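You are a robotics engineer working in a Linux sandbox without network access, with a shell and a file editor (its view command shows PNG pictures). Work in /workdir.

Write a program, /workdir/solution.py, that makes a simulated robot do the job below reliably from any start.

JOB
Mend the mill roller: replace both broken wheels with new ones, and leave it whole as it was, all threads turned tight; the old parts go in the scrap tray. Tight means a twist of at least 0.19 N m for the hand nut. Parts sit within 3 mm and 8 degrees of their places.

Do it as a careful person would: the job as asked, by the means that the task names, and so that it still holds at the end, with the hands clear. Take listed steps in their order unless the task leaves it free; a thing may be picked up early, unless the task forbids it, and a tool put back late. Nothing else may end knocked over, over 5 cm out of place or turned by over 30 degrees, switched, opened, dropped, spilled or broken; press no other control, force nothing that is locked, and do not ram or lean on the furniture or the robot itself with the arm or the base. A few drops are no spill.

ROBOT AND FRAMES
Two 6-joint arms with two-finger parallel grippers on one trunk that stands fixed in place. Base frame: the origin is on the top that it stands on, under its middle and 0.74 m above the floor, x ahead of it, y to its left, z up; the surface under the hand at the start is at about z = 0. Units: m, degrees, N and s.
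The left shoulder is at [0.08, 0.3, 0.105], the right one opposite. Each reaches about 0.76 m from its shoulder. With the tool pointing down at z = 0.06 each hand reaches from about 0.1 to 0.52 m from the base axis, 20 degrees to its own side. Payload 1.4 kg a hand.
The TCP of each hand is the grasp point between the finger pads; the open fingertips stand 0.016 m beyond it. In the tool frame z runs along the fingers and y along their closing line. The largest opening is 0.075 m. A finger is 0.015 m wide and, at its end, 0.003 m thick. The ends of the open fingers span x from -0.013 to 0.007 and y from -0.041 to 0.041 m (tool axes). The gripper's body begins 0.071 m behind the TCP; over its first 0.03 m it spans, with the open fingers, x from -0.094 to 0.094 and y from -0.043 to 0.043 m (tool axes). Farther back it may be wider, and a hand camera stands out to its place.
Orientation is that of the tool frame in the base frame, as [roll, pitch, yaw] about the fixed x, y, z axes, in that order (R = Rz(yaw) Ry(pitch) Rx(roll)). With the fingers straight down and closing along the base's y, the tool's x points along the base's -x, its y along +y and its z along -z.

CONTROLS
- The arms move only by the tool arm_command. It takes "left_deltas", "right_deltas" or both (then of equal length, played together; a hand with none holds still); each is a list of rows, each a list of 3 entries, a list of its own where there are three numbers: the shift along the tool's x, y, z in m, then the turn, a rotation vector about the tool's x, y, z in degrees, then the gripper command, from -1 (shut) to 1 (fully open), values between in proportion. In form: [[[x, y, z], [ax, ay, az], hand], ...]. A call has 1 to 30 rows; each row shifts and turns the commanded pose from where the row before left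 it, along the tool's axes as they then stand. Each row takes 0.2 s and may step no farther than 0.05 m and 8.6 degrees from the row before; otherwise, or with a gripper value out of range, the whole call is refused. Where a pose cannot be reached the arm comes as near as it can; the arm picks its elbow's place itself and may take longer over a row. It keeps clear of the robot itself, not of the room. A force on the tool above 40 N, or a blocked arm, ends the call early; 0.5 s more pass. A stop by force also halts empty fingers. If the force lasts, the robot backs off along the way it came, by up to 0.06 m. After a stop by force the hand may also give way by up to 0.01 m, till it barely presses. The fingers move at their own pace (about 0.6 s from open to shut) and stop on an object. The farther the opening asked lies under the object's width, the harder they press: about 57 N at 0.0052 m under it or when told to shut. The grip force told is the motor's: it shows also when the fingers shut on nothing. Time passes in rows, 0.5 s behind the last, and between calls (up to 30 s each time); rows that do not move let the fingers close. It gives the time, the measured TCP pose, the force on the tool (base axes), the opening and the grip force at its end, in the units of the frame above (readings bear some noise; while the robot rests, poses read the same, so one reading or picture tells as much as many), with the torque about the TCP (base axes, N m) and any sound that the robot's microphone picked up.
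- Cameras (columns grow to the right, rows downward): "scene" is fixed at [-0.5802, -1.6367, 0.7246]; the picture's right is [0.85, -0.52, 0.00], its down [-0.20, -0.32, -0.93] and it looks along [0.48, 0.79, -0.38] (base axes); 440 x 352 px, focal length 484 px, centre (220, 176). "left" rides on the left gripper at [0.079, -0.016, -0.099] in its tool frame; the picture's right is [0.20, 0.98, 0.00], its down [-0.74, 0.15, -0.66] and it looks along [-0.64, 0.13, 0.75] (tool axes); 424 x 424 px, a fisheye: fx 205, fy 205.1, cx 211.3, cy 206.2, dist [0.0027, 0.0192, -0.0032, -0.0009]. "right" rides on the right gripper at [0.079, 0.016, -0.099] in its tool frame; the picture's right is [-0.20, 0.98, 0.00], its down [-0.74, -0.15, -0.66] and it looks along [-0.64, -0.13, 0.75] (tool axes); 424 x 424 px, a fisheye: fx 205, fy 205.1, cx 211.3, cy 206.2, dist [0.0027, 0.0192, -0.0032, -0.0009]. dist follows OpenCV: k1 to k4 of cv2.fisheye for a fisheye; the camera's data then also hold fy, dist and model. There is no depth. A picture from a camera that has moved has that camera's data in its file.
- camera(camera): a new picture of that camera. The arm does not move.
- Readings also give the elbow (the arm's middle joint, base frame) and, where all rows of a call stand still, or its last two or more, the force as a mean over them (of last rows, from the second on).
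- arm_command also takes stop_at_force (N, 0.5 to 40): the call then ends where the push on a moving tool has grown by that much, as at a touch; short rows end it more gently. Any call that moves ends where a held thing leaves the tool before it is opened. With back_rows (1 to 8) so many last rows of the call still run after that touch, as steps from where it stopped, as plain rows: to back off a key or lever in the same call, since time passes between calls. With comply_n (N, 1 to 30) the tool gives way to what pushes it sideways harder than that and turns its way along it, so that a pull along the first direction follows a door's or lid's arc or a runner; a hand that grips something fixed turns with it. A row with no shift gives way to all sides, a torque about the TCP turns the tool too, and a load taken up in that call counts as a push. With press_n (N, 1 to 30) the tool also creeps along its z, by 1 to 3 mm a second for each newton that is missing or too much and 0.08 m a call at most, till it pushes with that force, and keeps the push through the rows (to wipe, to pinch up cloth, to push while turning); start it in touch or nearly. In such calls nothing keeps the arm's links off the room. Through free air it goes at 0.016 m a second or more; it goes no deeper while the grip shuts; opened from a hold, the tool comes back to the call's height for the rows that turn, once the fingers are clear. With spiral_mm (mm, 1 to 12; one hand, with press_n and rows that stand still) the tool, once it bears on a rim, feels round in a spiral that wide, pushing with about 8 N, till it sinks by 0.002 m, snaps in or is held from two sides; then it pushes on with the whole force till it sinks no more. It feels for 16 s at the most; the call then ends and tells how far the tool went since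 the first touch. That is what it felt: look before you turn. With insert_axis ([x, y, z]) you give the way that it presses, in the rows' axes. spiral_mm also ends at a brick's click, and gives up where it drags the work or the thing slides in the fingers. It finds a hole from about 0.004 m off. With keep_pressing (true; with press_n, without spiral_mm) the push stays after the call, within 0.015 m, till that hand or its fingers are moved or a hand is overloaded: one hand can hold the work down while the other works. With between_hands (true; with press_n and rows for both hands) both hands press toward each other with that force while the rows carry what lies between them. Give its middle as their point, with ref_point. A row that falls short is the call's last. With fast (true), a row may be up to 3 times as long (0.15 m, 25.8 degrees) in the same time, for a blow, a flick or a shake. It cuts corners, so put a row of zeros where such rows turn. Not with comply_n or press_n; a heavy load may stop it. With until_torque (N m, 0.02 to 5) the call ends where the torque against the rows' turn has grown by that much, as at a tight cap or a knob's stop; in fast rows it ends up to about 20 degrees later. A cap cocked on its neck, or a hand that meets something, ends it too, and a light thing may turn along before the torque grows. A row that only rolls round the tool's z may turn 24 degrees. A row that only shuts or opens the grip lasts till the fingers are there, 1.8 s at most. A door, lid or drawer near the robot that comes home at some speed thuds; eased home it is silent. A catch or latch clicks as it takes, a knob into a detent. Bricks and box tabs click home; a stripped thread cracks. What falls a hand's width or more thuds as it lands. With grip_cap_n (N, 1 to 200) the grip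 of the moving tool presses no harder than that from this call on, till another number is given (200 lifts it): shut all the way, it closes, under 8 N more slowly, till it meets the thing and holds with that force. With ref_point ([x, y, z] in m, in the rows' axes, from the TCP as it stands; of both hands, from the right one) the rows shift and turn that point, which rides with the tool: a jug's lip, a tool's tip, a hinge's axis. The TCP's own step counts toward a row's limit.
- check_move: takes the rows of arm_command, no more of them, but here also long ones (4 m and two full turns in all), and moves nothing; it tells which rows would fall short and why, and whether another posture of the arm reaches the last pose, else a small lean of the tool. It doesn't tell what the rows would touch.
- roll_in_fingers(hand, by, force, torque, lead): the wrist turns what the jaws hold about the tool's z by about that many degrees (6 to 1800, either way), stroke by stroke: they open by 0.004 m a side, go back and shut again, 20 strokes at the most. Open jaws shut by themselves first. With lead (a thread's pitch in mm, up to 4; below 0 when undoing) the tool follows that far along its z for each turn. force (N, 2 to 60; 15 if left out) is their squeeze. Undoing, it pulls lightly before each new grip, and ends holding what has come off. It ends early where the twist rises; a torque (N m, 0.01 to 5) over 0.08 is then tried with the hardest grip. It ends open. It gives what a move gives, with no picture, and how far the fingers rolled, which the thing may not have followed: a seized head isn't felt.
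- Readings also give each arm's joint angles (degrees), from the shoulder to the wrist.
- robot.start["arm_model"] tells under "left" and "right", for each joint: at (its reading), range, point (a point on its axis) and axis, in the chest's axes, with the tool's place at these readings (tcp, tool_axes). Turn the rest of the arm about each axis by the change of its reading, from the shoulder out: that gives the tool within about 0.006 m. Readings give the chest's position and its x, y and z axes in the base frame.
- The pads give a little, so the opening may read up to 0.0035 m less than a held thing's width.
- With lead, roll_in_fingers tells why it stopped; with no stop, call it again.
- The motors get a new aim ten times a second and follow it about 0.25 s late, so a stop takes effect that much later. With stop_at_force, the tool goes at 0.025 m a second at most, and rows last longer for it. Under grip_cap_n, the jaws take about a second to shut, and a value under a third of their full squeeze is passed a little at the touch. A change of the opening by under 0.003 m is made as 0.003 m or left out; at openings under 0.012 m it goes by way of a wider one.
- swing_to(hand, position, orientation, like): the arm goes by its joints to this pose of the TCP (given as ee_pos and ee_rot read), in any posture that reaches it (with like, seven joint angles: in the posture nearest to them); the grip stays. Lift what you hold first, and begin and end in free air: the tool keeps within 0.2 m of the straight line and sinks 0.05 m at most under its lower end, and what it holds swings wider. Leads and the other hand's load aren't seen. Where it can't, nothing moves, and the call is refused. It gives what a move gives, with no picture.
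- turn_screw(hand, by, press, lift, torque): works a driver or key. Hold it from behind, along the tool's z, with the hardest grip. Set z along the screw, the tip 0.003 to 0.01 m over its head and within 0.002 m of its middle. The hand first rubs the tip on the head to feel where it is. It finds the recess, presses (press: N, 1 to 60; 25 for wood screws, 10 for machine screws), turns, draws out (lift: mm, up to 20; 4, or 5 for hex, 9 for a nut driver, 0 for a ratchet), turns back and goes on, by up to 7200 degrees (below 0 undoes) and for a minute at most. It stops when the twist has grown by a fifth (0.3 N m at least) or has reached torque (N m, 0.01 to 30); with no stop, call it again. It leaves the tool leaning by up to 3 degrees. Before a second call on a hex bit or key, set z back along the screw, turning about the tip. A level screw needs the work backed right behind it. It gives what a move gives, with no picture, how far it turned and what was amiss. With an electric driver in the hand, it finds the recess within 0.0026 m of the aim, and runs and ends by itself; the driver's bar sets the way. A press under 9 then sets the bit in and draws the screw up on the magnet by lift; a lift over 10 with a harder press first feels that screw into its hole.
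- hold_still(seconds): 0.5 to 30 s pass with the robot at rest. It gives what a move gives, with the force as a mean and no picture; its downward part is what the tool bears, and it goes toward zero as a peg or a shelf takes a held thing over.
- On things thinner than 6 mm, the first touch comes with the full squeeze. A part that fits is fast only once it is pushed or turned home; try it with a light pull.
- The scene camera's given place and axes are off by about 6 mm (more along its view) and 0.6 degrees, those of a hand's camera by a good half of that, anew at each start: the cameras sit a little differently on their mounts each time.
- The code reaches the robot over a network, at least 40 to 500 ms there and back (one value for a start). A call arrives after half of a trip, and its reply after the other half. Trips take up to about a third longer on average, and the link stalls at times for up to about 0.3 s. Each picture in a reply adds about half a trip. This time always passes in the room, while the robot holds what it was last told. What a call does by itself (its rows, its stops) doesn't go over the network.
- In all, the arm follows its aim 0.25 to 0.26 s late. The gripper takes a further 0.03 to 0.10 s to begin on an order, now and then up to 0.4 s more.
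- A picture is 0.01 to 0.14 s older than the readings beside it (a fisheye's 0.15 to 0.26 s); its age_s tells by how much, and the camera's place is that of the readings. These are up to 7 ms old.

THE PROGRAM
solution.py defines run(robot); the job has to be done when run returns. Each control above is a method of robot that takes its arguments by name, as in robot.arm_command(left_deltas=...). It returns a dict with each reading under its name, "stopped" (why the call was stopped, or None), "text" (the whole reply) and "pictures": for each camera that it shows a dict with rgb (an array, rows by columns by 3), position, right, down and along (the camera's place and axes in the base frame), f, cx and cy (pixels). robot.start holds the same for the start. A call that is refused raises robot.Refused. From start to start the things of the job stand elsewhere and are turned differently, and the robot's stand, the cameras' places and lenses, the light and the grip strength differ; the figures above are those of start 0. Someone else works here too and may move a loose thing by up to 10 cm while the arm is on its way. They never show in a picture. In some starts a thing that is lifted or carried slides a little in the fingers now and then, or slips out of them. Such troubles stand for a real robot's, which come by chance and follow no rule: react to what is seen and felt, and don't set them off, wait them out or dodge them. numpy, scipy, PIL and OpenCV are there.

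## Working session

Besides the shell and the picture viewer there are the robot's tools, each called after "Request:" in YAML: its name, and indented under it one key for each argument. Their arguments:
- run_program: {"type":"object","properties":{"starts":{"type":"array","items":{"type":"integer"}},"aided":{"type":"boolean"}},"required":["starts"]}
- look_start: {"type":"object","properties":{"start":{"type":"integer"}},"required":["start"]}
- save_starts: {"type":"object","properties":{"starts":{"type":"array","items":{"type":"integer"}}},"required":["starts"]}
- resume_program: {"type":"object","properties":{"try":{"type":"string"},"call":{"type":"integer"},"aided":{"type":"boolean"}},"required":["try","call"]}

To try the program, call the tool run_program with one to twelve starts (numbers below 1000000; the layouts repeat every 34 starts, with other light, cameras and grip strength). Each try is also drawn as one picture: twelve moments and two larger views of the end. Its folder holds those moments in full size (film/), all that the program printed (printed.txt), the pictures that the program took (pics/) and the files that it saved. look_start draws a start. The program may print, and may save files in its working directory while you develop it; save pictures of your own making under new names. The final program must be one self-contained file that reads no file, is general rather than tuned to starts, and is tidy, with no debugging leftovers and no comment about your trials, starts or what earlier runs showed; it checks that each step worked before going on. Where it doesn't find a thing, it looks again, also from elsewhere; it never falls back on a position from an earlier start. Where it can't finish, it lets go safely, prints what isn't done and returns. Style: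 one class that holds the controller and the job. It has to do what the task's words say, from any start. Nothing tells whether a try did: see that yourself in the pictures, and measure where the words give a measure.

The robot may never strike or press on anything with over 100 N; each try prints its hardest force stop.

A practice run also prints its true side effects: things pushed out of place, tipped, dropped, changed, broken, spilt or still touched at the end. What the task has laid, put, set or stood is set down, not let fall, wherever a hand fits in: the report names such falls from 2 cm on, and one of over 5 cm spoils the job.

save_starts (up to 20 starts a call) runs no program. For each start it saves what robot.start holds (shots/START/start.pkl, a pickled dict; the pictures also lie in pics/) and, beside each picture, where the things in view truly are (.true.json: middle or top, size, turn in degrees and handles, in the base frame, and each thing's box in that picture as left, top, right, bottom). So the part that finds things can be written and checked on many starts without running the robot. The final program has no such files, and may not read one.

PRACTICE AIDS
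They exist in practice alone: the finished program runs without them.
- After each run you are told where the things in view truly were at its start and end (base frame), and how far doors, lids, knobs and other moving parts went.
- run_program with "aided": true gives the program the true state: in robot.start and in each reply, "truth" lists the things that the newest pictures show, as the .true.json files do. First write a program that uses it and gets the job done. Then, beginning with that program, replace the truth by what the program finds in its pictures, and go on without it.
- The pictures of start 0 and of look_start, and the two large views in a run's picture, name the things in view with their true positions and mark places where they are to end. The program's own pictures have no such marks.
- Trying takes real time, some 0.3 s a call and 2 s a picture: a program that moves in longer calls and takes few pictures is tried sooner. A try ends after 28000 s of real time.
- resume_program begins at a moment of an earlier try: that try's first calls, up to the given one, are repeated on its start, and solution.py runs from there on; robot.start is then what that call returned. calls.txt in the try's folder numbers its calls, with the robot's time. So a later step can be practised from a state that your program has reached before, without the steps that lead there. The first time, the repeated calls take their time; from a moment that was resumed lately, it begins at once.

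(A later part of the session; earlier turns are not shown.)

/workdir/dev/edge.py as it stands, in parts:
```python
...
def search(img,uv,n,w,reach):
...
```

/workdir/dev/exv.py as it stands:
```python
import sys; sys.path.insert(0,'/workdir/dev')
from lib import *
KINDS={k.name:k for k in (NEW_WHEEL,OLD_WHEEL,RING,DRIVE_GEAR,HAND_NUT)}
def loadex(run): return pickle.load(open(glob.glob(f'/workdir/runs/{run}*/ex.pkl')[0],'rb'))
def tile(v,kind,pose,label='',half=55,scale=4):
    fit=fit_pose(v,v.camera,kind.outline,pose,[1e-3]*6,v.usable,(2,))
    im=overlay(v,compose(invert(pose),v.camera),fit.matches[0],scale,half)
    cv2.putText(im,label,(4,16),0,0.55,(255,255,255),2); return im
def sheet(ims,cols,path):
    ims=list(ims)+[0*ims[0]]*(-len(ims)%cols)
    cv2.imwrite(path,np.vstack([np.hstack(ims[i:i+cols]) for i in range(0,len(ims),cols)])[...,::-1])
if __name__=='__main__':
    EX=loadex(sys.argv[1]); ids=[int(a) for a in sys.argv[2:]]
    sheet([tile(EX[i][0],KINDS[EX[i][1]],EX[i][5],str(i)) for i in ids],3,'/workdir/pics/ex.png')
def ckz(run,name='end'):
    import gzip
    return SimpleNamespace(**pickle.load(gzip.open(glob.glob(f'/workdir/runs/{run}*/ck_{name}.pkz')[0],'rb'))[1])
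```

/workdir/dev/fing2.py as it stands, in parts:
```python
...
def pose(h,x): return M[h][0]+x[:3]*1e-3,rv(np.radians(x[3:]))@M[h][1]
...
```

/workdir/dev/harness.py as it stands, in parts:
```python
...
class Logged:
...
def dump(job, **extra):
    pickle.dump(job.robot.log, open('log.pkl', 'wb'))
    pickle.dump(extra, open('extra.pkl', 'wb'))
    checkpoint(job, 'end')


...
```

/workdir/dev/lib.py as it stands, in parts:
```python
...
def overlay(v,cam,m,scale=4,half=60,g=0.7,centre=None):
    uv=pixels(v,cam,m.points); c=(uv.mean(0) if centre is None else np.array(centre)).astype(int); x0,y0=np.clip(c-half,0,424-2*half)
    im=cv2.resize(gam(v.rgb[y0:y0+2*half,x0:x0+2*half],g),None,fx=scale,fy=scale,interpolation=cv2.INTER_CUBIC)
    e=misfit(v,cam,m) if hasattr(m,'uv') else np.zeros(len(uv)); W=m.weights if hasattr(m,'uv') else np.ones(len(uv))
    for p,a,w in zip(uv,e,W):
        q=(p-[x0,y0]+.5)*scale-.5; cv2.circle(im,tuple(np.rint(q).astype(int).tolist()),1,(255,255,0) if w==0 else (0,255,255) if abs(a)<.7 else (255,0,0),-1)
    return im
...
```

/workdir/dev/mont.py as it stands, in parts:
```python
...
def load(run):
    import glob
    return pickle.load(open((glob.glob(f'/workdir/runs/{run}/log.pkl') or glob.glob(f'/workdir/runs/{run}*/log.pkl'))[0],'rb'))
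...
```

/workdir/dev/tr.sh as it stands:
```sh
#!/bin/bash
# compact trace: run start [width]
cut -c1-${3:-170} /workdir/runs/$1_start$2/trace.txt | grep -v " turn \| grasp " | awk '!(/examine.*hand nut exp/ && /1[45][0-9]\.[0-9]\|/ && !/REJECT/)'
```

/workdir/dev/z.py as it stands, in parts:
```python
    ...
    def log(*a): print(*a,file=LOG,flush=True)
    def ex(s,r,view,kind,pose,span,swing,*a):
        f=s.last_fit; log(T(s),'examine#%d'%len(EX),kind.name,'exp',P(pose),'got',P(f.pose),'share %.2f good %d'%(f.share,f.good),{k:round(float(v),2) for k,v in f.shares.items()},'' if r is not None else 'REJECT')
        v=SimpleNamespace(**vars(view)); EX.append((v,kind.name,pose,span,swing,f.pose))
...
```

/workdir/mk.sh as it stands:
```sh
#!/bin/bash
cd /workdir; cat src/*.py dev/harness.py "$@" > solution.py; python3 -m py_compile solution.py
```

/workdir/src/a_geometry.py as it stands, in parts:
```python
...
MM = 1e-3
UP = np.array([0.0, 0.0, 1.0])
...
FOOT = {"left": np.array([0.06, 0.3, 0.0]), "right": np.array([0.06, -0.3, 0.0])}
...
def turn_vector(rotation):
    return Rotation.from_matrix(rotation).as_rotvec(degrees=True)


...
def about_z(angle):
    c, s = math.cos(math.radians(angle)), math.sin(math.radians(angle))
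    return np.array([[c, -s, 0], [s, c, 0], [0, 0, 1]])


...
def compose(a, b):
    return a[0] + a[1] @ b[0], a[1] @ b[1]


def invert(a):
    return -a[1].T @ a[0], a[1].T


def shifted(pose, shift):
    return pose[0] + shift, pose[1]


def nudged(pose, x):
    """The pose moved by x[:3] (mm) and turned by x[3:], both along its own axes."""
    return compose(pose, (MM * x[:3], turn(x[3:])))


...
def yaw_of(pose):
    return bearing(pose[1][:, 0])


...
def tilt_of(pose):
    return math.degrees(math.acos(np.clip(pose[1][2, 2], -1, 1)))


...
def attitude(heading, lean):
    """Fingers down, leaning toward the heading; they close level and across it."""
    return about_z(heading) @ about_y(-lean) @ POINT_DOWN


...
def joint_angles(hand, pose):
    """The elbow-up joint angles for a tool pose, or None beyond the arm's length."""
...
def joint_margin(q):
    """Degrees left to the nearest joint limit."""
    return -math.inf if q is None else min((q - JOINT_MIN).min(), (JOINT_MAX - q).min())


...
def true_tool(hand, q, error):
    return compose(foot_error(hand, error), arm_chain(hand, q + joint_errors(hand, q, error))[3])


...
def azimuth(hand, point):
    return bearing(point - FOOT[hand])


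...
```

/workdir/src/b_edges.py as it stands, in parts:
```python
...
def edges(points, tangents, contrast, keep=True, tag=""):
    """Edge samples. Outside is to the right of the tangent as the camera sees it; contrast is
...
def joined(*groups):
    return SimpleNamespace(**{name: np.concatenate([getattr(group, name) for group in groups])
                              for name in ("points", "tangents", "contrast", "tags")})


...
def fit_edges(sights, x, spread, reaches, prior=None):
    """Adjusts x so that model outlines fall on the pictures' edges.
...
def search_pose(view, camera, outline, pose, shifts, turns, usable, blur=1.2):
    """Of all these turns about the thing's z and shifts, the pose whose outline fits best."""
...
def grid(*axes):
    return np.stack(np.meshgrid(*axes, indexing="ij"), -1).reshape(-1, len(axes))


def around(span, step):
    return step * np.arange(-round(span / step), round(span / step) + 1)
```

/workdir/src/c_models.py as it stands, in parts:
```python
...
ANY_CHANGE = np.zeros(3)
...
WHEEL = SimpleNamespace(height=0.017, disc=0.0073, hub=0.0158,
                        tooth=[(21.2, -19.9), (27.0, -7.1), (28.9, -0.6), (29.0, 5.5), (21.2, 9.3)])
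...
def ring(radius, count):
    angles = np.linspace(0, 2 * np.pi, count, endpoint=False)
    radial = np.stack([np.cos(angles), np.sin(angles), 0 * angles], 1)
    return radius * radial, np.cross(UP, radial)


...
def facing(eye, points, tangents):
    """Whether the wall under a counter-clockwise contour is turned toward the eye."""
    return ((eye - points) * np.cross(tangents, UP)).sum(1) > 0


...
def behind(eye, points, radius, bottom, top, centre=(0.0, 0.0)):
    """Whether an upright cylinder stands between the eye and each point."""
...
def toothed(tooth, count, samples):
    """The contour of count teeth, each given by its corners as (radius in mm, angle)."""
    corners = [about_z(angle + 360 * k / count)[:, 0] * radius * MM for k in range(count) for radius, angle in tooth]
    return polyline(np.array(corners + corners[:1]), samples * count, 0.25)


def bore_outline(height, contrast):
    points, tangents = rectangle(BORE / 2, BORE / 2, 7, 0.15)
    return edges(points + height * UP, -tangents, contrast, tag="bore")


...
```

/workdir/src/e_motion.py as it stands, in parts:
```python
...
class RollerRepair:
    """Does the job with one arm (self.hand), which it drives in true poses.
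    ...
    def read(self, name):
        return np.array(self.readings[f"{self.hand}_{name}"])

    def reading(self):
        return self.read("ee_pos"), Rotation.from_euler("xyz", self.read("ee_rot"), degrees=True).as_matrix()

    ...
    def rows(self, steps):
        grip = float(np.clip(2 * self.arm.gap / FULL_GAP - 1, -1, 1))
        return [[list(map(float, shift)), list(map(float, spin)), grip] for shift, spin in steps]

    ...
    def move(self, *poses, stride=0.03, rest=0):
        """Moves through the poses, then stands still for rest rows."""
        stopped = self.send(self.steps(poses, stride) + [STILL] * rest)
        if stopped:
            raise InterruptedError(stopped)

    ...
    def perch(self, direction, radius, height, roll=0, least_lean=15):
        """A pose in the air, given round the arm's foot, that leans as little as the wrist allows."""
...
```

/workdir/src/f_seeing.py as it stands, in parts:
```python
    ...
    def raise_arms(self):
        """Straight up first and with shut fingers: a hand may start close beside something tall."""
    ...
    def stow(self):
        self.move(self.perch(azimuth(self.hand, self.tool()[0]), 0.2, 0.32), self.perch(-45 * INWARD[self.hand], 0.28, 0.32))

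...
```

```bash
cd /workdir && cat > dev/lg.py <<'EOF'
import pickle,sys,numpy as np
run,st,a,b=sys.argv[1],sys.argv[2],int(sys.argv[3]),int(sys.argv[4])
L=pickle.load(open(f'/workdir/runs/{run}_start{st}/log.pkl','rb'))
np.set_printoptions(precision=1,suppress=True,linewidth=200)
for d in L[1:]:
    if not a<=d['n']<=b: continue
    name,k=d['call']
    if name!='arm_command': print(d['n'],name); continue
    h='left' if 'left_deltas' in k else 'right'; R=k[h+'_deltas']
    print(d['n'],'%.1f'%d['time_s'],len(R),'rows d',np.sum([r[0] for r in R],0)*1e3,'p',np.array(d[h+'_ee_pos'])*1e3,'F',np.array(d[h+'_force']),'Tz %.2f'%d[h+'_ft_torque'][2],'gap %.1f g %.0f'%(d[h+'_finger_gap']*1e3,d[h+'_grasp_force']),*[f'{x}={y}' for x,y in k.items() if 'deltas' not in x and 'axis' not in x],(d['stopped'] or '')[28:70])
EOF
python3 dev/lg.py 022 13 143 157; echo; python3 dev/lg.py 022 18 301 309; echo; grep -B3 -A1 "missed" runs/022_start2/trace.txt | cut -c1-150 | head -12;  grep "seize" runs/022_start2/trace.txt
```

```text
143 309.3 2 rows d [0. 0. 0.] p [ 215.2 -142.7  177.1] F [-0.5 -2.   0.7] Tz 0.02 gap 47.1 g 28 grip_cap_n=30 
144 314.4 21 rows d [  3.9 -24.7  -2. ] p [ 227.2 -156.9  177.2] F [-3.  -0.6  0. ] Tz -0.07 gap 47.1 g 29 
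145 315.8 3 rows d [-1.3 -0.  -4.8] p [ 227.2 -157.3  178.3] F [ -3.6  -1.5 -14.7] Tz -0.05 gap 47.1 g 29 
146 316.9 1 rows d [ 1.3 -0.   4.8] p [ 227.8 -157.3  177.3] F [2.4 2.9 3.4] Tz -0.03 gap 47.1 g 29 
147 318.8 2 rows d [0. 0. 0.] p [ 227.9 -156.9  177.4] F [-0.6  0.1 -0.3] Tz -0.01 gap 62.1 g 0 grip_cap_n=200 
148 324.3 23 rows d [ 1.1 25.1 -0.6] p [ 211.5 -144.9  177. ] F [-1.4 -0.6 -1.4] Tz 0.01 gap 62.1 g 0 
149 camera
150 326.2 2 rows d [-2.5  2.6 -0.3] p [ 213.8 -143.7  177.5] F [-1.  -1.6 -2.1] Tz -0.04 gap 62.1 g 0 
151 328.0 2 rows d [0. 0. 0.] p [ 214.9 -143.1  178.2] F [-0.7 -0.3  0.4] Tz 0.00 gap 47.4 g 28 grip_cap_n=30 
152 333.1 21 rows d [  2.3 -25.2  -1.4] p [ 227.3 -157.7  178.5] F [-1.9  0.   0.2] Tz 0.00 gap 47.4 g 28 
153 334.6 3 rows d [-1.3 -0.  -4.8] p [ 226.7 -159.6  182.2] F [-2.1 -0.6 -3.1] Tz 0.01 gap 47.4 g 28 
154 335.6 3 rows d [-1.1  0.  -3.8] p [ 226.5 -159.   183.1] F [-1.3 -1.1 -1.9] Tz -0.02 gap 47.4 g 29 
155 336.7 1 rows d [ 2.4 -0.   8.6] p [ 225.5 -160.1  177.9] F [ 0.3 -0.3 13.2] Tz 0.01 gap 47.4 g 28 
156 339.0 2 rows d [0. 0. 0.] p [ 225.2 -159.8  178.5] F [-0.7 -0.7  0.2] Tz 0.02 gap 62.4 g 0 grip_cap_n=200 
157 344.2 22 rows d [-9.  24.   2.8] p [ 215.5 -142.6  174.6] F [ 0.2  1.1 -0.4] Tz 0.03 gap 62.4 g 0 

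301 536.3 4 rows d [14.6  0.  39. ] p [ 133.3 -205.8   70.7] F [-0.9  0.   1.2] Tz -0.04 gap 49.6 g 0 
302 camera
303 537.6 5 rows d [15.3  2.  42.9] p [ 133.3 -205.8   70.7] F [-1.4  0.6  0.2] Tz -0.07 gap 49.6 g 0 
304 538.5 3 rows d [15.5  2.  42.8] p [ 133.3 -205.8   70.7] F [-0.1  0.4  1.5] Tz -0.04 gap 49.6 g 0 
305 539.3 3 rows d [15.5  2.  42.8] p [ 133.3 -205.8   70.7] F [-0.4  1.   0.5] Tz -0.02 gap 49.6 g 0 
306 540.4 3 rows d [15.5  2.  42.8] p [ 133.3 -205.8   70.7] F [-1.4  1.2  1. ] Tz -0.07 gap 49.6 g 0 
307 543.0 2 rows d [0. 0. 0.] p [ 132.4 -205.8   69.3] F [ 0.5 -1.8 -1. ] Tz 0.00 gap 0.0 g 0 grip_cap_n=40 
308 544.5 2 rows d [0. 0. 0.] p [ 132.8 -205.6   69.9] F [-0.4  0.8 -0.2] Tz 0.01 gap 49.6 g 0 grip_cap_n=200 
309 545.8 3 rows d [-12.   -0.  -38.1] p [ 133.3 -205.1  109.6] F [-1.3 -0.9 -1.8] Tz -0.02 gap 49.6 g 0 

 276  486s examine#20 new wheel exp (237.8 -42.8 0.0|0.0 t0.0) got (241.7 -45.4 -3.8|17.0 t0.5) share 1.00 good 104 {'rim': 1.0, 'bore': 1.0} 
 276  486s grasp new wheel roll 13 lean 25
 278  488s examine#21 new wheel exp (241.7 -45.4 -3.8|17.0 t0.0) got (241.2 -44.8 -2.3|17.3 t0.2) share 1.00 good 95 {'rim': 1.0, 'bore': 1.0} 
 285  497s TROUBLE the fingers missed the new wheel
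 285  497s == mount new wheel 6
--
 288  500s examine#22 new wheel exp (241.2 -44.8 -2.3|17.3 t0.0) got (240.3 -44.2 -3.3|24.5 t0.3) share 1.00 good 101 {'rim': 1.0, 'bore': 1.0} 
 288  500s grasp new wheel roll 15 lean 25
 290  502s examine#23 new wheel exp (240.3 -44.2 -3.3|24.5 t0.0) got (239.6 -43.9 -2.9|24.5 t0.2) share 0.97 good 90 {'rim': 0.95, 'bore': 1.0} 
 297  511s TROUBLE the fingers missed the new wheel
 297  511s == mount new wheel 6
--
 203  362s seize gap 55.4 off [ 1.26 -0.22  0.81]
 218  386s seize gap 29.0 off [ 0.52 -0.36 -0.13]
 233  410s seize gap 30.7 off [ 0.15  0.06 -0.08]
 248  438s seize gap 29.0 off [-0.32 -0.45 -0.17]
 265  465s seize gap 30.7 off [0.1  0.17 0.15]
 329  548s seize gap 30.3 off [ 0.94 -2.47  1.2 ]
 348  577s seize gap 29.0 off [ 0.5  -0.08 -0.45]
 370  610s seize gap 30.3 off [ 0.15 -1.2   0.6 ]
 392  640s seize gap 29.0 off [0.2  0.32 0.05]
 413  671s seize gap 55.0 off [ 0.4  -0.37 -0.  ]
 429  695s seize gap 47.3 off [-0.53  0.36 -0.1 ]
 494  792s seize gap 47.3 off [ 0.09  0.46 -0.69]
```

```bash
cd /workdir && python3 - <<'EOF'
import pickle
def txt(s,n):
    L=pickle.load(open(f'/workdir/runs/022_start{s}/log.pkl','rb'))
    d=[d for d in L[1:] if d['n']==n][0]
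    print(s,n,[l[:420] for l in d['text'].split('\n') if not l.startswith(('left_','right_','chest','time')) or 'joint' in l], list(d.keys())[-8:])
txt(13,154); txt(18,301); txt(18,303)
EOF
python3 dev/lg.py 022 2 279 285;  python3 dev/lg.py 022 2 323 329; dev/tr.sh 022 2 | awk '$1>=425 && $1<520'
```

```text
13 154 ['left_joint angles: [-45.5, -8.1, 0.0, 67.7, 81.3, 89.9, -0.1]', 'right_joint angles: [39.1, -11.3, 0.0, 100.1, 87.5, 74.1, -76.9]', 'right hand out of reach, approached as far as the arm can: row 1 (row 1: joint 4 at its end (1 is at the shoulder); short by 0.004 m and 0.0 degrees)', "right joints allow a turn about the tool's z of: [170.0, -10.0]"] ['right_joint angles', 'right_elbow', 'right hand out of reach, approached as far as the arm can', "right joints allow a turn about the tool's z of", 'chest position', 'chest axes', 'call', 'n']
18 301 ['left_joint angles: [-45.4, -6.9, 0.0, 65.5, 82.3, 89.9, -0.5]', 'right_joint angles: [54.8, -37.1, 0.0, 140.7, 71.8, 106.0, 72.3]', "right hand out of reach, approached as far as the arm can: row 2 (row 2: the arm would meet the robot's body; short by 0.015 m and 2.0 degrees)", "right joints allow a turn about the tool's z of: [0.0, -60.0]"] ['right_joint angles', 'right_elbow', 'right hand out of reach, approached as far as the arm can', "right joints allow a turn about the tool's z of", 'chest position', 'chest axes', 'call', 'n']
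18 303 ['left_joint angles: [-45.4, -6.9, 0.0, 65.5, 82.3, 89.9, -0.5]', 'right_joint angles: [54.8, -37.1, 0.0, 140.7, 71.8, 106.0, 72.3]', "right hand out of reach, approached as far as the arm can: row 1 (row 1: the arm would meet the robot's body; short by 0.012 m and 1.0 degrees)", "right joints allow a turn about the tool's z of: [0.0, -60.0]"] ['right_joint angles', 'right_elbow', 'right hand out of reach, approached as far as the arm can', "right joints allow a turn about the tool's z of", 'chest position', 'chest axes', 'call', 'n']
279 490.2 4 rows d [13.1  0.3 27. ] p [234.6 -37.3  23.6] F [-0.4  0.4  1.9] Tz 0.02 gap 49.6 g 0 
280 491.2 2 rows d [ 0.4 -1.   0.2] p [234.  -37.7  22.6] F [-0.6  0.2  1.5] Tz -0.01 gap 49.6 g 0 
281 492.3 2 rows d [-0.1 -0.3 -0.7] p [234.2 -38.3  21.8] F [-0.5  2.  -0.7] Tz 0.01 gap 49.6 g 0 
282 493.3 2 rows d [ 0.1 -0.1 -1.6] p [233.8 -38.4  22.1] F [-0.4  0.6 -1.3] Tz 0.03 gap 49.6 g 0 
283 494.8 2 rows d [0. 0. 0.] p [233.4 -38.4  22.6] F [-0.3  1.5  0.1] Tz 0.04 gap 40.4 g 36 grip_cap_n=40 
284 495.8 2 rows d [0. 0. 0.] p [233.3 -37.8  22.6] F [ 0.1 -0.5 -1.1] Tz -0.01 gap 49.3 g 0 grip_cap_n=200 
285 497.1 3 rows d [-15.9  -0.6 -37.2] p [232.8 -38.1  63. ] F [-0.3  0.6 -2.4] Tz -0.01 gap 49.3 g 0 
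323 camera
324 541.9 4 rows d [14.1 -0.8 38.9] p [227.  -33.2  55.4] F [ 0.1 -0.8  1.6] Tz 0.00 gap 49.5 g 0 
325 camera
326 543.7 4 rows d [ 9.6  0.3 30.5] p [226.4 -33.9  24.2] F [0.  0.8 2.7] Tz -0.03 gap 49.5 g 0 
327 544.9 2 rows d [-0.2  0.7  0.9] p [226.2 -34.1  23.6] F [-0.8  4.1  3.8] Tz -0.06 gap 49.3 g 0 
328 545.9 2 rows d [-0.4  1.   0.3] p [227.4 -33.6  23.8] F [-0.7  1.   4. ] Tz -0.03 gap 49.3 g 0 
329 547.8 2 rows d [0. 0. 0.] p [228.2 -36.3  24.6] F [0.4 0.8 7.8] Tz -0.02 gap 30.3 g 36 grip_cap_n=40 
 425  690s examine#44 hand nut exp (330.9 226.6 0.0|-14.7 t0.0) got (328.9 228.5 -0.8|-14.6 t0.7) share 0.90 good 60 {'nut': 0.9} 
 427  692s examine#45 hand nut exp (328.9 228.5 -0.8|-14.6 t0.0) got (328.2 228.9 -0.3|-14.7 t0.3) share 0.86 good 57 {'nut': 0.86} 
 429  695s seize gap 47.3 off [-0.53  0.36 -0.1 ]
 432  701s examine#46 hand nut exp (202.0 161.2 170.1|-44.7 t0.3) got (202.4 161.0 171.1|-43.5 t1.0) share 0.96 good 55 {'nut': 0.96} 
 437  709s press (4,) {} (204.4 160.8 157.5|15.9 t0.1) [ 1.1 -0.9  5. ]
 439  712s press (4,) {'rows': 3} (204.4 158.9 156.8|-23.9 t0.4) [-1.3  0.6  6.7]
 441  715s press (4,) {'rows': 3} (202.7 159.4 157.0|-63.5 t0.4) [0.5 0.1 7.8]
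 443  718s press (4,) {'rows': 3} (202.3 161.2 157.5|-101.9 t0.3) [-0.9 -0.8  6.8]
 445  721s nut free
 448  725s examine#47 hand nut exp (201.7 161.3 170.6|-45.0 t0.4) got (202.0 161.4 171.4|-43.6 t0.7) share 0.95 good 53 {'nut': 0.95} 
 453  733s press (4,) {} (203.5 161.2 157.4|15.9 t0.2) [-0.3  0.8  5.4]
 455  736s press (4,) {'rows': 3} (206.0 159.7 157.1|-23.6 t0.4) [ 0.8 -1.8  7.9]
 457  739s press (4,) {'rows': 3} (205.3 157.5 157.1|-63.7 t0.6) [-0.1  0.   2.9]
 459  742s press (4,) {'rows': 3} (202.9 159.0 157.2|-101.7 t0.4) [ 0.4 -0.6  4.4]
 461  745s nut free
 464  749s examine#48 hand nut exp (201.9 159.8 171.0|-44.9 t0.2) got (202.9 159.4 172.1|-43.5 t0.8) share 0.86 good 48 {'nut': 0.86} 
 469  758s press (4,) {} (204.2 160.4 157.5|15.7 t0.1) [ 0.1 -1.5  3.5]
 471  761s press (4,) {'rows': 3} (204.7 159.9 157.1|-24.3 t0.5) [-1.2  0.5  4.3]
 473  764s press (4,) {'rows': 3} (203.6 159.4 157.1|-64.0 t0.5) [-0.9  1.3  2.4]
 475  767s press (4,) {'rows': 3} (202.6 160.3 157.3|-101.8 t0.6) [-1.   1.1  4.1]
 477  769s nut free
 482  778s press (4,) {} (195.0 9.8 -0.3|-65.2 t0.3) [-0.2 -0.4  0.6]
 484  780s == mount hand nut 0
 487  783s examine#49 hand nut exp (195.0 9.8 0.0|-65.2 t0.0) got (194.3 9.0 -0.8|-65.0 t0.6) share 0.91 good 61 {'nut': 0.91} 
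 489  785s examine#50 hand nut exp (194.3 9.0 -0.8|-65.0 t0.0) got (194.0 9.8 -0.6|-65.4 t0.5) share 0.88 good 58 {'nut': 0.88} 
 494  792s seize gap 47.3 off [ 0.09  0.46 -0.69]
 497  797s examine#51 hand nut exp (203.4 160.1 171.1|-45.0 t0.5) got (203.1 160.2 172.2|-43.3 t0.6) share 0.98 good 55 {'nut': 0.98} 
 502  805s press (4,) {} (201.9 161.1 158.7|15.2 t0.2) [0.7 0.1 8.3]
 504  808s press (4,) {'rows': 3} (202.8 161.9 157.8|-24.0 t0.2) [-2.3  0.6  3.9]
 506  811s press (4,) {'rows': 3} (203.7 162.4 157.5|-63.7 t0.4) [ 0.  -0.4  7.7]
 508  814s press (4,) {'rows': 3} (203.2 163.0 157.4|-101.9 t0.7) [-1.1  0.4  7.1]
 510  817s nut range 15 [-60.   62.5]
```

```bash
cd /workdir && cat > dev/st.py <<'EOF'
import re,sys,glob,numpy as np
np.set_printoptions(precision=1,suppress=True,linewidth=200)
for d in sorted(glob.glob(f'/workdir/runs/{sys.argv[1]}_*')):
    T=open(d+'/trace.txt').read().split('\n')
    c=[l for l in T if 'calibrate True' in l]
    if not c: continue
    R=np.array(re.search(r'\((\S+) (\S+) ',c[0]).groups(),float)
    N=np.array([re.search(r'got \((\S+) (\S+) (\S+)\|',l).groups() for l in T if re.search(r'hand nut exp \(\S+ \S+ 1[45]\d\.',l) and 'REJ' not in l],float)
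    if not len(N): continue
    print(d[-11:],'roller',R,'nut fits - roller',(N[:,:2]-R).mean(0),'sd',N[:,:2].std(0),'z0 %.1f'%N[0,2])
    out=[];last=None
    for l in T:
        if '== mount' in l: last=l.split('mount ')[1]
        m=re.search(r'press \((\d),\) (\{.*\}) \((\S+) (\S+) (\S+)\|(\S+)',l)
        if m and last and float(m[5])>50: out.append('%s:%s%s z%s'%(last[:3],'S' if 'spiral' in m[2] else '',np.array([m[3],m[4]],float)-R,m[5]))
    print('   ',' '.join(out[:22]))
EOF
python3 dev/st.py 022; for s in 1 27; do grep " turn -" runs/022_start$s/trace.txt | tail -9 | cut -c1-120; done; grep -h "examine.*1[67][0-9]\.[0-9]|.*got" runs/022_start{1,2,27}/trace.txt | cut -c11-190
```

```text
/022_start1 roller [ 220.5 -199.9] nut fits - roller [-0.1  0.2] sd [0.5 0.9] z0 149.0
    new:[-0.3  0.3] z137.9 new:[-0.5 -0.6] z77.7 spa:[1.1 0.5] z138.9 spa:[ 0.9 -0.1] z95.2 new:[-0.3 -0.3] z137.5 new:[-0.1 -0.1] z105.2 spa:[-0.1 -0.1] z137.8 spa:[-0.2 -0.5] z120.4 gea:[-0.5 -0.1] z138.1 gea:[-0.4 -0.5] z132.6 han:[-1.5 -0.3] z157.8 han:[0.7 1.4] z157.4 han:[-1.3  0.3] z157.1 han:[-1.5  1.2] z157.0
022_start10 roller [ 205.5 -149.1] nut fits - roller [-1.1  0.9] sd [0.3 0.3] z0 148.5
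    
022_start13 roller [ 216.4 -152.2] nut fits - roller [-0.3  1.3] sd [0.4 0.3] z0 149.0
    
022_start18 roller [ 224.3 -200.9] nut fits - roller [-0.9  1.3] sd [0.4 0.4] z0 149.5
    
/022_start2 roller [203.6 160.8] nut fits - roller [-1.5  1.1] sd [0.8 1. ] z0 148.9
    new:[-1.2  1.4] z136.1 new:[-2.2  1.7] z77.4 spa:[-0.4  0.8] z139.5 spa:[-0.9  0.3] z94.6 new:[ 0.4 -0.5] z134.9 new:[ 0.  -0.3] z104.4 spa:[-0.7  0.1] z138.8 spa:[-0.3  1.1] z121.2 gea:[-0.9  1.4] z139.0 gea:[-1.3  1.1] z132.4 han:[0.8 0. ] z157.5 han:[ 0.8 -1.9] z156.8 han:[-0.9 -1.4] z157.0 han:[-1.3  0.4] z157.5 han:[-0.1  0.4] z157.4 han:[ 2.4 -1.1] z157.1 han:[ 1.7 -3.3] z157.1 han:[-0.7 -1.8] z157.2 han:[ 0.6 -0.4] z157.5 han:[ 1.1 -0.9] z157.1 han:[ 0.  -1.4] z157.1 han:[-1.  -0.5] z157.3
022_start25 roller [ 230.7 -196.1] nut fits - roller [-1.   0.3] sd [0.5 0.3] z0 148.7
    
022_start27 roller [ 225.7 -153.3] nut fits - roller [ 0.2 -0.3] sd [1.2 1.4] z0 149.0
    new:[-0.4  0.8] z137.8 new:[-0.4  0.2] z78.4 spa:[0.6 1.2] z138.2 spa:[0.5 0.1] z94.5 new:[ 2.3 -2.6] z141.9 new:[ 0.4 -3.1] z103.6 spa:[1.  1.2] z139.6 spa:[0.9 0.7] z121.0 gea:[1.1 0.1] z137.4 gea:[0.5 0.3] z131.6 han:[-0.7 -0.3] z158.2 han:[0.  1.3] z157.5 han:[1.5 0.9] z157.7 han:[-1.1  1.3] z157.6 han:[-1.3  2.3] z157.5
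 540 1046s turn -110 (220.5 -199.9 150.1|145.0 t0.0) T 0.05 [-1.4 -2.2 -0.6] 
 547 1060s turn -106 (220.5 -199.9 149.8|37.1 t0.0) T 0.09 [-0.5  2.  -0.2] 
 553 1074s turn -112 (220.5 -199.9 149.3|-38.7 t0.0) T -0.19 [-0.4 -0.9  0.3] d): the torque grew by the amoun
 555 1076s turn -3 (220.5 -199.9 149.3|-39.4 t0.0) T 0.22 [ 0.2 -2.  -0.2] 
 556 1078s turn -3 (220.5 -199.9 149.3|-41.9 t0.0) T 0.27 [-0.5 -3.9 -0.8] 
 557 1079s turn -3 (220.5 -199.9 149.3|-44.5 t0.0) T 0.32 [-1.1 -3.3  0. ] 
 558 1080s turn -3 (220.5 -199.9 149.3|-47.6 t0.0) T 0.39 [-0.6 -3.   0.1] 
 559 1082s turn -3 (220.5 -199.9 149.2|-50.8 t0.0) T 0.33 [-1.1 -3.8  0.4] 
 560 1083s turn -3 (220.5 -199.9 149.2|-52.0 t0.0) T 0.68 [-0.6 -4.2  0.8] 
 534 1024s turn -111 (225.7 -153.3 150.3|151.6 t0.0) T 0.05 [-0.2 -1.1 -0.9] 
 541 1038s turn -104 (225.7 -153.3 150.3|44.1 t0.0) T 0.04 [-1.8 -0.1  3.8] 
 548 1054s turn -113 (225.7 -153.3 149.6|-46.7 t0.0) T -0.27 [0.4 0.  0.4] d): the torque grew by the amoun
 550 1056s turn -3 (225.7 -153.3 149.6|-47.3 t0.0) T 0.20 [ 0.5 -2.  -0.1] 
 551 1058s turn -3 (225.7 -153.3 149.6|-49.4 t0.0) T 0.28 [-0.2 -1.3  0.3] 
 552 1059s turn -3 (225.7 -153.3 149.5|-52.5 t0.0) T 0.31 [-0.6 -2.2  0.3] 
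 553 1060s turn -3 (225.7 -153.3 149.5|-55.3 t0.0) T 0.34 [-0.4 -2.2 -0.2] 
 554 1062s turn -3 (225.7 -153.3 149.5|-58.3 t0.0) T 0.36 [-2.9 -2.4  0.2] 
 555 1063s turn -3 (225.7 -153.3 149.5|-59.3 t0.0) T 0.77 [-1.3 -5.3  0.7] 
 examine#22 new wheel exp (220.1 -201.4 170.5|-0.4 t0.2) got (221.2 -200.4 170.8|-1.8 t0.8) share 0.69 good 51 {'bore': 0.64, 'rim': 0.72} 
 examine#25 spacer exp (220.8 -199.5 171.6|-89.4 t0.1) got (219.9 -199.7 172.5|-89.9 t0.3) share 0.53 good 33 {'bore': 0.5, 'rim': 0.56} 
 examine#30 new wheel exp (218.5 -201.3 171.2|-0.0 t0.3) got (219.6 -200.5 170.8|-1.1 t0.8) share 0.64 good 47 {'bore': 0.5, 'rim': 0.72} 
 examine#33 spacer exp (219.6 -202.5 172.1|-89.8 t0.4) got (221.6 -201.1 173.4|-90.4 t0.5) share 0.47 good 28 {'bore': 0.43, 'rim': 0.52} REJECT
 examine#36 gear exp (219.6 -201.9 171.2|-90.2 t0.2) got (219.7 -201.2 171.6|-90.2 t1.1) share 0.72 good 60 {'bore': 0.46, 'rim': 0.85} 
 examine#39 hand nut exp (221.5 -199.0 173.2|-105.0 t0.4) got (221.9 -198.7 173.6|-105.8 t0.8) share 0.95 good 54 {'nut': 0.95} 
 examine#30 new wheel exp (202.2 161.2 171.5|45.0 t0.1) got (204.3 160.1 172.2|45.9 t0.4) share 0.85 good 62 {'rim': 0.76, 'bore': 1.0} 
 examine#33 spacer exp (203.3 161.1 171.5|45.6 t0.4) got (203.8 161.3 171.4|39.7 t0.5) share 0.31 good 19 {'rim': 0.55, 'bore': 0.04} REJECT
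 examine#36 new wheel exp (201.7 160.8 172.7|44.8 t0.2) got (198.9 162.2 172.5|51.2 t0.4) share 0.86 good 67 {'rim': 0.78, 'bore': 1.0} 
 examine#37 new wheel exp (204.8 161.0 170.0|45.8 t0.1) got (204.9 161.2 170.2|45.8 t0.4) share 0.87 good 68 {'rim': 0.8, 'bore': 1.0} 
 examine#40 spacer exp (204.3 162.0 171.8|45.1 t0.1) got (205.9 161.3 171.3|39.1 t0.1) share 0.30 good 18 {'rim': 0.53, 'bore': 0.04} REJECT
 examine#43 gear exp (202.3 163.9 171.3|45.5 t0.5) got (202.5 163.7 171.7|45.5 t0.9) share 0.63 good 52 {'rim': 0.93, 'bore': 0.07} 
 examine#46 hand nut exp (202.0 161.2 170.1|-44.7 t0.3) got (202.4 161.0 171.1|-43.5 t1.0) share 0.96 good 55 {'nut': 0.96} 
 examine#47 hand nut exp (201.7 161.3 170.6|-45.0 t0.4) got (202.0 161.4 171.4|-43.6 t0.7) share 0.95 good 53 {'nut': 0.95} 
 examine#48 hand nut exp (201.9 159.8 171.0|-44.9 t0.2) got (202.9 159.4 172.1|-43.5 t0.8) share 0.86 good 48 {'nut': 0.86} 
 examine#51 hand nut exp (203.4 160.1 171.1|-45.0 t0.5) got (203.1 160.2 172.2|-43.3 t0.6) share 0.98 good 55 {'nut': 0.98} 
 examine#22 new wheel exp (225.3 -154.7 171.3|-0.2 t0.1) got (224.1 -155.9 172.7|-0.5 t0.3) share 0.53 good 40 {'rim': 0.49, 'bore': 0.61} 
 examine#25 spacer exp (224.1 -157.2 171.6|89.8 t0.3) got (223.9 -157.5 172.6|88.2 t0.3) share 0.54 good 32 {'rim': 0.55, 'bore': 0.54} 
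 examine#28 new wheel exp (220.9 -157.1 171.7|-89.5 t0.3) got (221.6 -158.2 171.9|-87.1 t2.2) share 0.20 good 16 {'rim': 0.17, 'bore': 0.25} REJECT
 examine#31 spacer exp (223.8 -154.5 171.8|90.5 t0.4) got (223.8 -154.7 172.7|90.8 t0.6) share 0.53 good 32 {'rim': 0.53, 'bore': 0.54} 
 examine#34 gear exp (223.0 -153.7 168.4|90.7 t0.3) got (223.3 -153.4 168.7|91.0 t0.7) share 0.60 good 50 {'rim': 0.89, 'bore': 0.04} 
 examine#37 hand nut exp (223.6 -156.9 171.7|-104.5 t0.5) got (223.4 -157.3 172.4|-104.8 t0.9) share 0.95 good 53 {'nut': 0.95} 
```

```bash
cd /workdir && cat > dev/s2.py <<'EOF'
from exv import *
ims=[]
for run,ids in (('022_start1/',(22,25,36)),('022_start2/',(30,33,43)),('022_start27/',(28,25,34))):
    EX=pickle.load(open('/workdir/runs/'+run+'ex.pkl','rb'))
    ims+=[tile(EX[i][0],KINDS[EX[i][1]],EX[i][2],run+str(i),half=52) for i in ids]
sheet(ims,3,'/workdir/pics/ex.png')
EOF
cd dev; python3 s2.py
```

```text
(no output)
```

View /workdir/pics/ex.png

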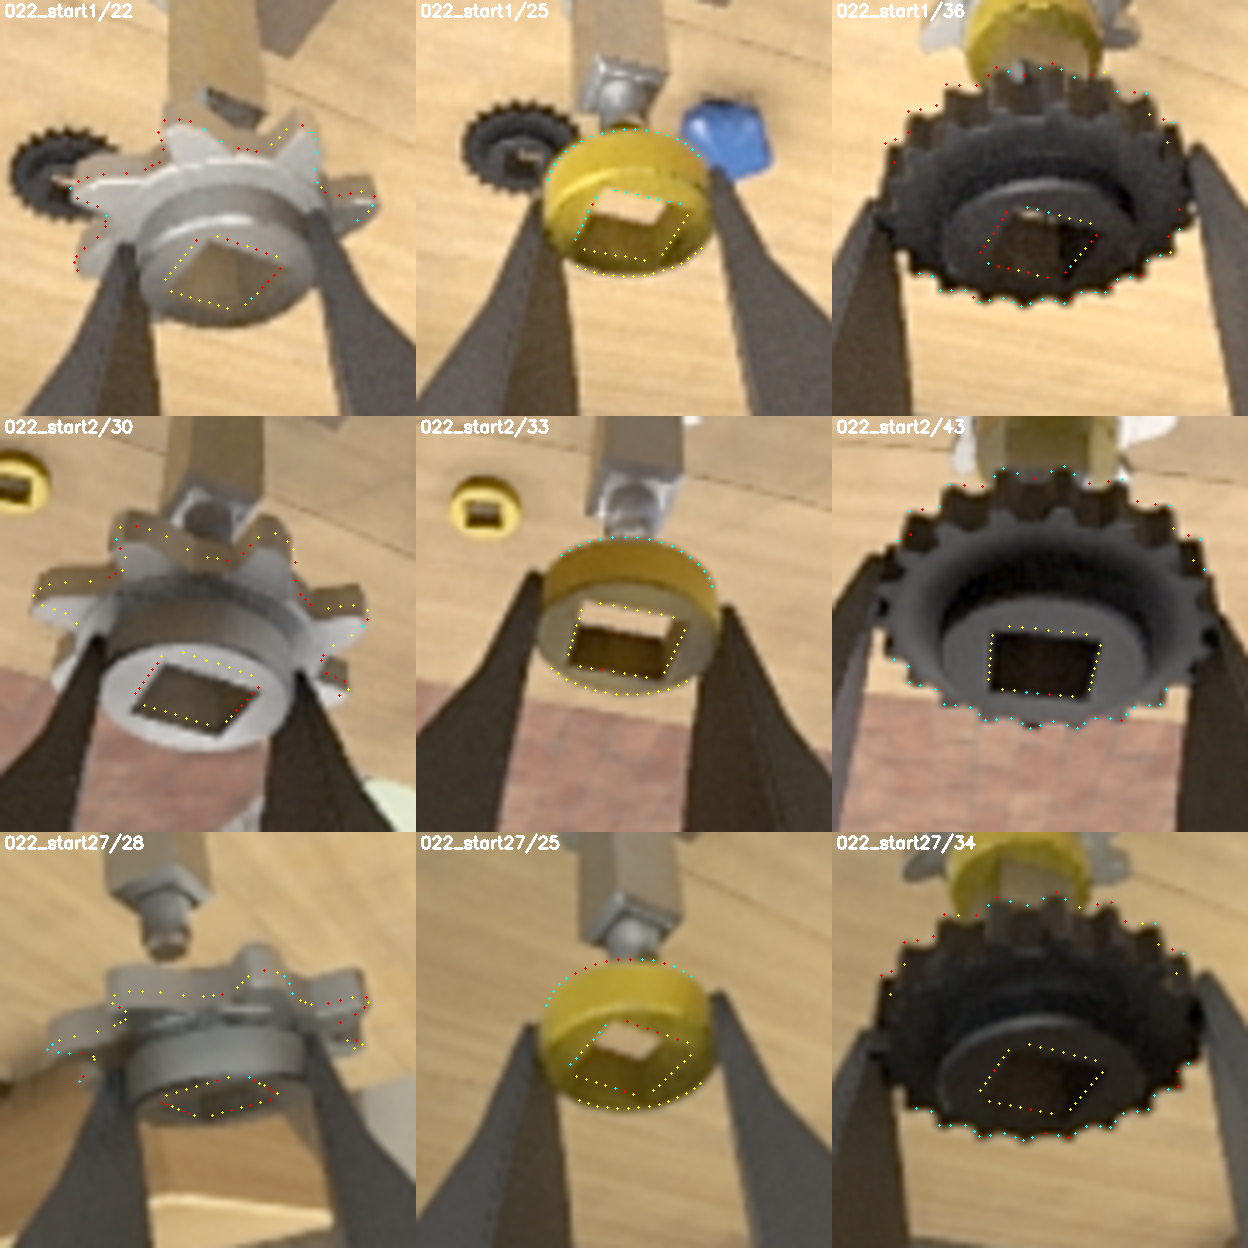

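```bash
cd /workdir && cat > dev/s3.py <<'EOF'
from exv import *
def held_wheel(eye):
    points, tangents = toothed(WHEEL.tooth, 8, [2, 2, 1, 3, 3])
    near = ((eye - points)[:, :2] * points[:, :2]).sum(1) > 0
    top = points + WHEEL.disc * UP
    clear = ~behind(eye, top, WHEEL.hub + MM, 0, WHEEL.height)
    hub, along = ring(WHEEL.hub, 36)
    return joined(edges(top, tangents, ANY_CHANGE, clear, "top"), edges(points, tangents, ANY_CHANGE, near & facing(eye, points, tangents), "foot"),
                  edges(hub + WHEEL.height * UP, along, ANY_CHANGE, ~facing(eye,hub,along), tag="hub"), bore_outline(WHEEL.height, ANY_CHANGE))
def anyc(o):
    def f(eye):
        m=o(eye); m.contrast=0*m.contrast; return m
    return f
OUT={'new wheel':held_wheel,'spacer':anyc(spacer_outline),'gear':anyc(gear_outline),'hand nut':nut_outline}
def held_fit(v,tool,o,pose,span=0.007,swing=15):
    shifts=grid(around(span,1.2*MM),[0],around(span,1.2*MM))@tool[1].T@pose[1]
    p=search_pose(v,v.camera,o,pose,shifts,around(swing,3),v.usable)
    hold=compose(invert(tool),p)
    place=lambda x: compose(nudged(tool,x),hold)
    f=fit_edges([(v,lambda x:compose(invert(place(x)),v.camera),o,v.usable)],np.zeros(6),[2,.5,2,.5,3,3],(3,2,2))
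    f.pose=place(f.x); return f
D=[]
for f in sorted(glob.glob('/workdir/runs/02[12]*/ex.pkl')+glob.glob('/workdir/runs/019*/ex.pkl')):
    for i,e in enumerate(pickle.load(open(f,'rb'))):
        if e[2][0][2]>0.165: D.append((f.split('/')[3]+'/%d'%i,e))
if __name__=='__main__':
  ims=[]
  for name,(v,k,pose,*_) in D:
    if k=='hand nut': continue
    C=ckz(name.split('/')[0]+'/..'*0) if 0 else SimpleNamespace(**pickle.load(__import__('gzip').open('/workdir/runs/'+name.split('/')[0]+'/ck_end.pkz'))[1])
    tool=true_tool(v.hand,v.q,C.arms[v.hand].error)
    f=held_fit(v,tool,OUT[k],pose); d=compose(invert(tool),f.pose)[0]-compose(invert(tool),pose)[0]
    bad=[held_fit(v,tool,OUT[k],(pose[0]+tool[1]@np.array(s),pose[1]@about_z(a)),0.003,6).share for s,a in (((0.012,0,0),0),((0,0,-0.012),0),((0,0,0),25),((0.006,0,0.012),0))]
    print('%-16s %-9s'%(name,k),(d/MM).round(1),'dz %.1f yaw %.1f tilt %.1f share %.2f n %d'%((f.pose[0]-pose[0])[2]/MM,yaw_of(f.pose)-yaw_of(pose),tilt_of(f.pose),f.share,f.good),{a:round(float(b),2) for a,b in sorted(f.shares.items())},np.round(bad,2))
    ims.append(overlay(v,compose(invert(f.pose),v.camera),f.matches[0],3,52))
  sheet(ims,5,'/workdir/pics/ex.png')
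EOF
cd dev; python3 s3.py
```

```text
019_start0/32    new wheel [-4.8  0.6  3.8] dz -1.9 yaw -0.8 tilt 8.1 share 0.68 n 76 {'bore': 0.93, 'foot': 0.83, 'hub': 0.36, 'top': 0.5} [0.33 0.46 0.44 0.31]
019_start0/35    new wheel [-2.8 -0.6  1.2] dz -0.4 yaw -1.3 tilt 5.7 share 0.83 n 98 {'bore': 0.75, 'foot': 0.9, 'hub': 0.45, 'top': 0.92} [0.22 0.8  0.34 0.2 ]
019_start0/38    new wheel [-2.9 -0.9  3.1] dz -1.9 yaw -0.5 tilt 1.3 share 0.77 n 86 {'bore': 0.96, 'foot': 0.71, 'hub': 1.0, 'top': 0.62} [0.28 0.43 0.41 0.34]
019_start0/41    spacer    [ 1.7 -0.2 -2.8] dz 2.2 yaw 0.0 tilt 0.9 share 0.88 n 52 {'bore': 0.75, 'rim': 1.0} [0.31 0.87 0.72 0.4 ]
019_start0/44    spacer    [ 0.8 -0.  -1.6] dz 1.3 yaw -4.2 tilt 1.2 share 0.81 n 48 {'bore': 0.61, 'rim': 1.0} [0.4  0.67 0.71 0.42]
019_start0/47    new wheel [-1.4 -0.6  2.4] dz -1.7 yaw 3.0 tilt 0.2 share 0.65 n 77 {'bore': 0.79, 'foot': 0.43, 'hub': 0.73, 'top': 0.68} [0.27 0.52 0.38 0.36]
019_start0/50    spacer    [-0.1  0.1 -0.5] dz 0.5 yaw -2.2 tilt 0.5 share 0.80 n 48 {'bore': 0.57, 'rim': 1.0} [0.29 0.58 0.72 0.42]
019_start0/53    gear      [0.2 1.7 0.1] dz -0.2 yaw 0.7 tilt 1.1 share 0.84 n 69 {'bore': 0.79, 'rim': 0.87} [0.33 0.32 0.65 0.4 ]
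021_start0/2     new wheel [-2.5 -0.3  3.3] dz -2.2 yaw -0.5 tilt 1.2 share 0.77 n 86 {'bore': 0.86, 'foot': 0.94, 'hub': 1.0, 'top': 0.53} [0.32 0.51 0.37 0.3 ]
022_start1/22    new wheel [-1.1  0.3 -0.5] dz 0.8 yaw -1.9 tilt 0.4 share 0.77 n 88 {'bore': 0.82, 'foot': 0.68, 'hub': 0.73, 'top': 0.82} [0.32 0.76 0.37 0.31]
022_start1/25    spacer    [ 2.1  0.3 -3.1] dz 2.5 yaw -6.8 tilt 2.8 share 0.87 n 53 {'bore': 0.79, 'rim': 0.94} [0.4  0.45 0.72 0.45]
022_start1/30    new wheel [-1.3  0.2  0.4] dz -0.0 yaw -0.9 tilt 0.2 share 0.75 n 85 {'bore': 0.82, 'foot': 0.62, 'hub': 1.0, 'top': 0.73} [0.37 0.75 0.41 0.25]
022_start1/33    spacer    [-2.7  0.4 -0.8] dz 1.4 yaw 0.0 tilt 0.5 share 0.80 n 47 {'bore': 0.68, 'rim': 0.9} [0.46 0.84 0.68 0.49]
022_start1/36    gear      [-0.2  0.6 -1. ] dz 1.0 yaw -0.0 tilt 1.8 share 0.82 n 68 {'bore': 0.71, 'rim': 0.87} [0.39 0.84 0.72 0.31]
022_start2/30    new wheel [-2.6  0.4  0.4] dz 0.5 yaw 1.1 tilt 0.8 share 0.89 n 102 {'bore': 1.0, 'foot': 0.87, 'hub': 1.0, 'top': 0.8} [0.32 0.9  0.42 0.27]
022_start2/33    spacer    [-0.3  0.4  0.3] dz -0.2 yaw 3.4 tilt 1.5 share 0.98 n 59 {'bore': 0.96, 'rim': 1.0} [0.35 0.54 0.66 0.54]
022_start2/36    new wheel [ 3.  -0.1 -1. ] dz -0.1 yaw 6.6 tilt 0.3 share 0.87 n 104 {'bore': 1.0, 'foot': 0.9, 'hub': 0.82, 'top': 0.8} [0.39 0.38 0.39 0.42]
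022_start2/37    new wheel [-0.1  0.2  0. ] dz 0.0 yaw -0.0 tilt 0.2 share 0.90 n 106 {'bore': 1.0, 'foot': 0.97, 'hub': 0.91, 'top': 0.8} [0.37 0.9  0.45 0.47]
022_start2/40    spacer    [-1.1  0.4  0.2] dz 0.1 yaw 6.6 tilt 1.1 share 0.95 n 57 {'bore': 0.89, 'rim': 1.0} [0.39 0.3  0.76 0.42]
022_start2/43    gear      [-0.2  0.  -0.4] dz 0.5 yaw 17.8 tilt 0.9 share 0.72 n 59 {'bore': 0.32, 'rim': 0.93} [0.42 0.96 0.73 0.31]
022_start27/22   new wheel [-0.8 -0.2  0.9] dz -0.7 yaw -0.7 tilt 0.8 share 0.73 n 85 {'bore': 0.71, 'foot': 0.84, 'hub': 1.0, 'top': 0.61} [0.22 0.47 0.37 0.27]
022_start27/25   spacer    [-1.4 -0.4  0.9] dz -0.5 yaw -5.9 tilt 1.4 share 0.79 n 48 {'bore': 0.57, 'rim': 0.97} [0.28 0.53 0.68 0.35]
022_start27/28   new wheel [-2.9 -0.1  1.9] dz 0.1 yaw 1.6 tilt 2.0 share 0.70 n 82 {'bore': 0.36, 'foot': 0.81, 'hub': 0.92, 'top': 0.78} [0.33 0.54 0.3  0.19]
022_start27/31   spacer    [ 0.9  0.1 -2.2] dz 1.9 yaw 3.1 tilt 0.7 share 0.87 n 52 {'bore': 0.75, 'rim': 0.97} [0.33 0.85 0.77 0.38]
022_start27/34   gear      [ 0.3  0.3 -1.5] dz 1.4 yaw 0.3 tilt 1.6 share 0.87 n 72 {'bore': 0.82, 'rim': 0.89} [0.34 0.86 0.69 0.34]
```

```bash
cd /workdir && cat > dev/z3.py <<'EOF'
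def run(robot):
    job=RollerRepair(Logged(robot)); job.raise_arms(); job.hand='left'; job.stow(); job.hand='right'
    job.move(job.perch(40,0.2,0.25),rest=2)
    def check(poses):
        path=[job.reading()]+poses; mv=[compose(invert(a),b) for a,b in zip(path,path[1:])]
        r=robot.check_move(right_deltas=job.rows([(s,turn_vector(t)) for s,t in mv])); return r
    g=(np.array([.133,-.205,.028]),attitude(-14,15))
    r=check([g]); print(r)
    r=check([shifted(g,0.15*UP),shifted(g,0.06*UP),shifted(g,0.04*UP),g,shifted(g,0.1*UP)]); print(r['text'])
    r=check([g,(g[0],attitude(50,15)),(g[0],attitude(20,15))]); print(r['text'])
    r=check([shifted(g,0.15*UP)]); print(r)
    rng=np.random.default_rng(0); out=[]
    t0=time.time()
    while len(out)<700:
        if len(out)%2: p=FOOT['right']+about_z(rng.uniform(-40,110))@[rng.uniform(.09,.19),0,0]
        else: p=about_z(rng.uniform(-110,60))@[rng.uniform(.08,.2),0,0]
        R=attitude(azimuth('right',p)+rng.uniform(-100,100),rng.choice([10,15,20,25,30,35]))
        poses=[(p+z*UP,R) for z in np.arange(0.21,0.015,-0.01)]
        poses=[q for q in poses if joint_margin(joint_angles('right',q))>1]
        if len(poses)<3: continue
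        try: out.append((poses,check(poses)['text']))
        except robot.Refused as e: out.append((poses,'REF'+str(e)))
    pickle.dump(out,open('cm.pkl','wb'))
EOF
./mk.sh dev/z.py dev/z3.py
```

```text
(no output)
```

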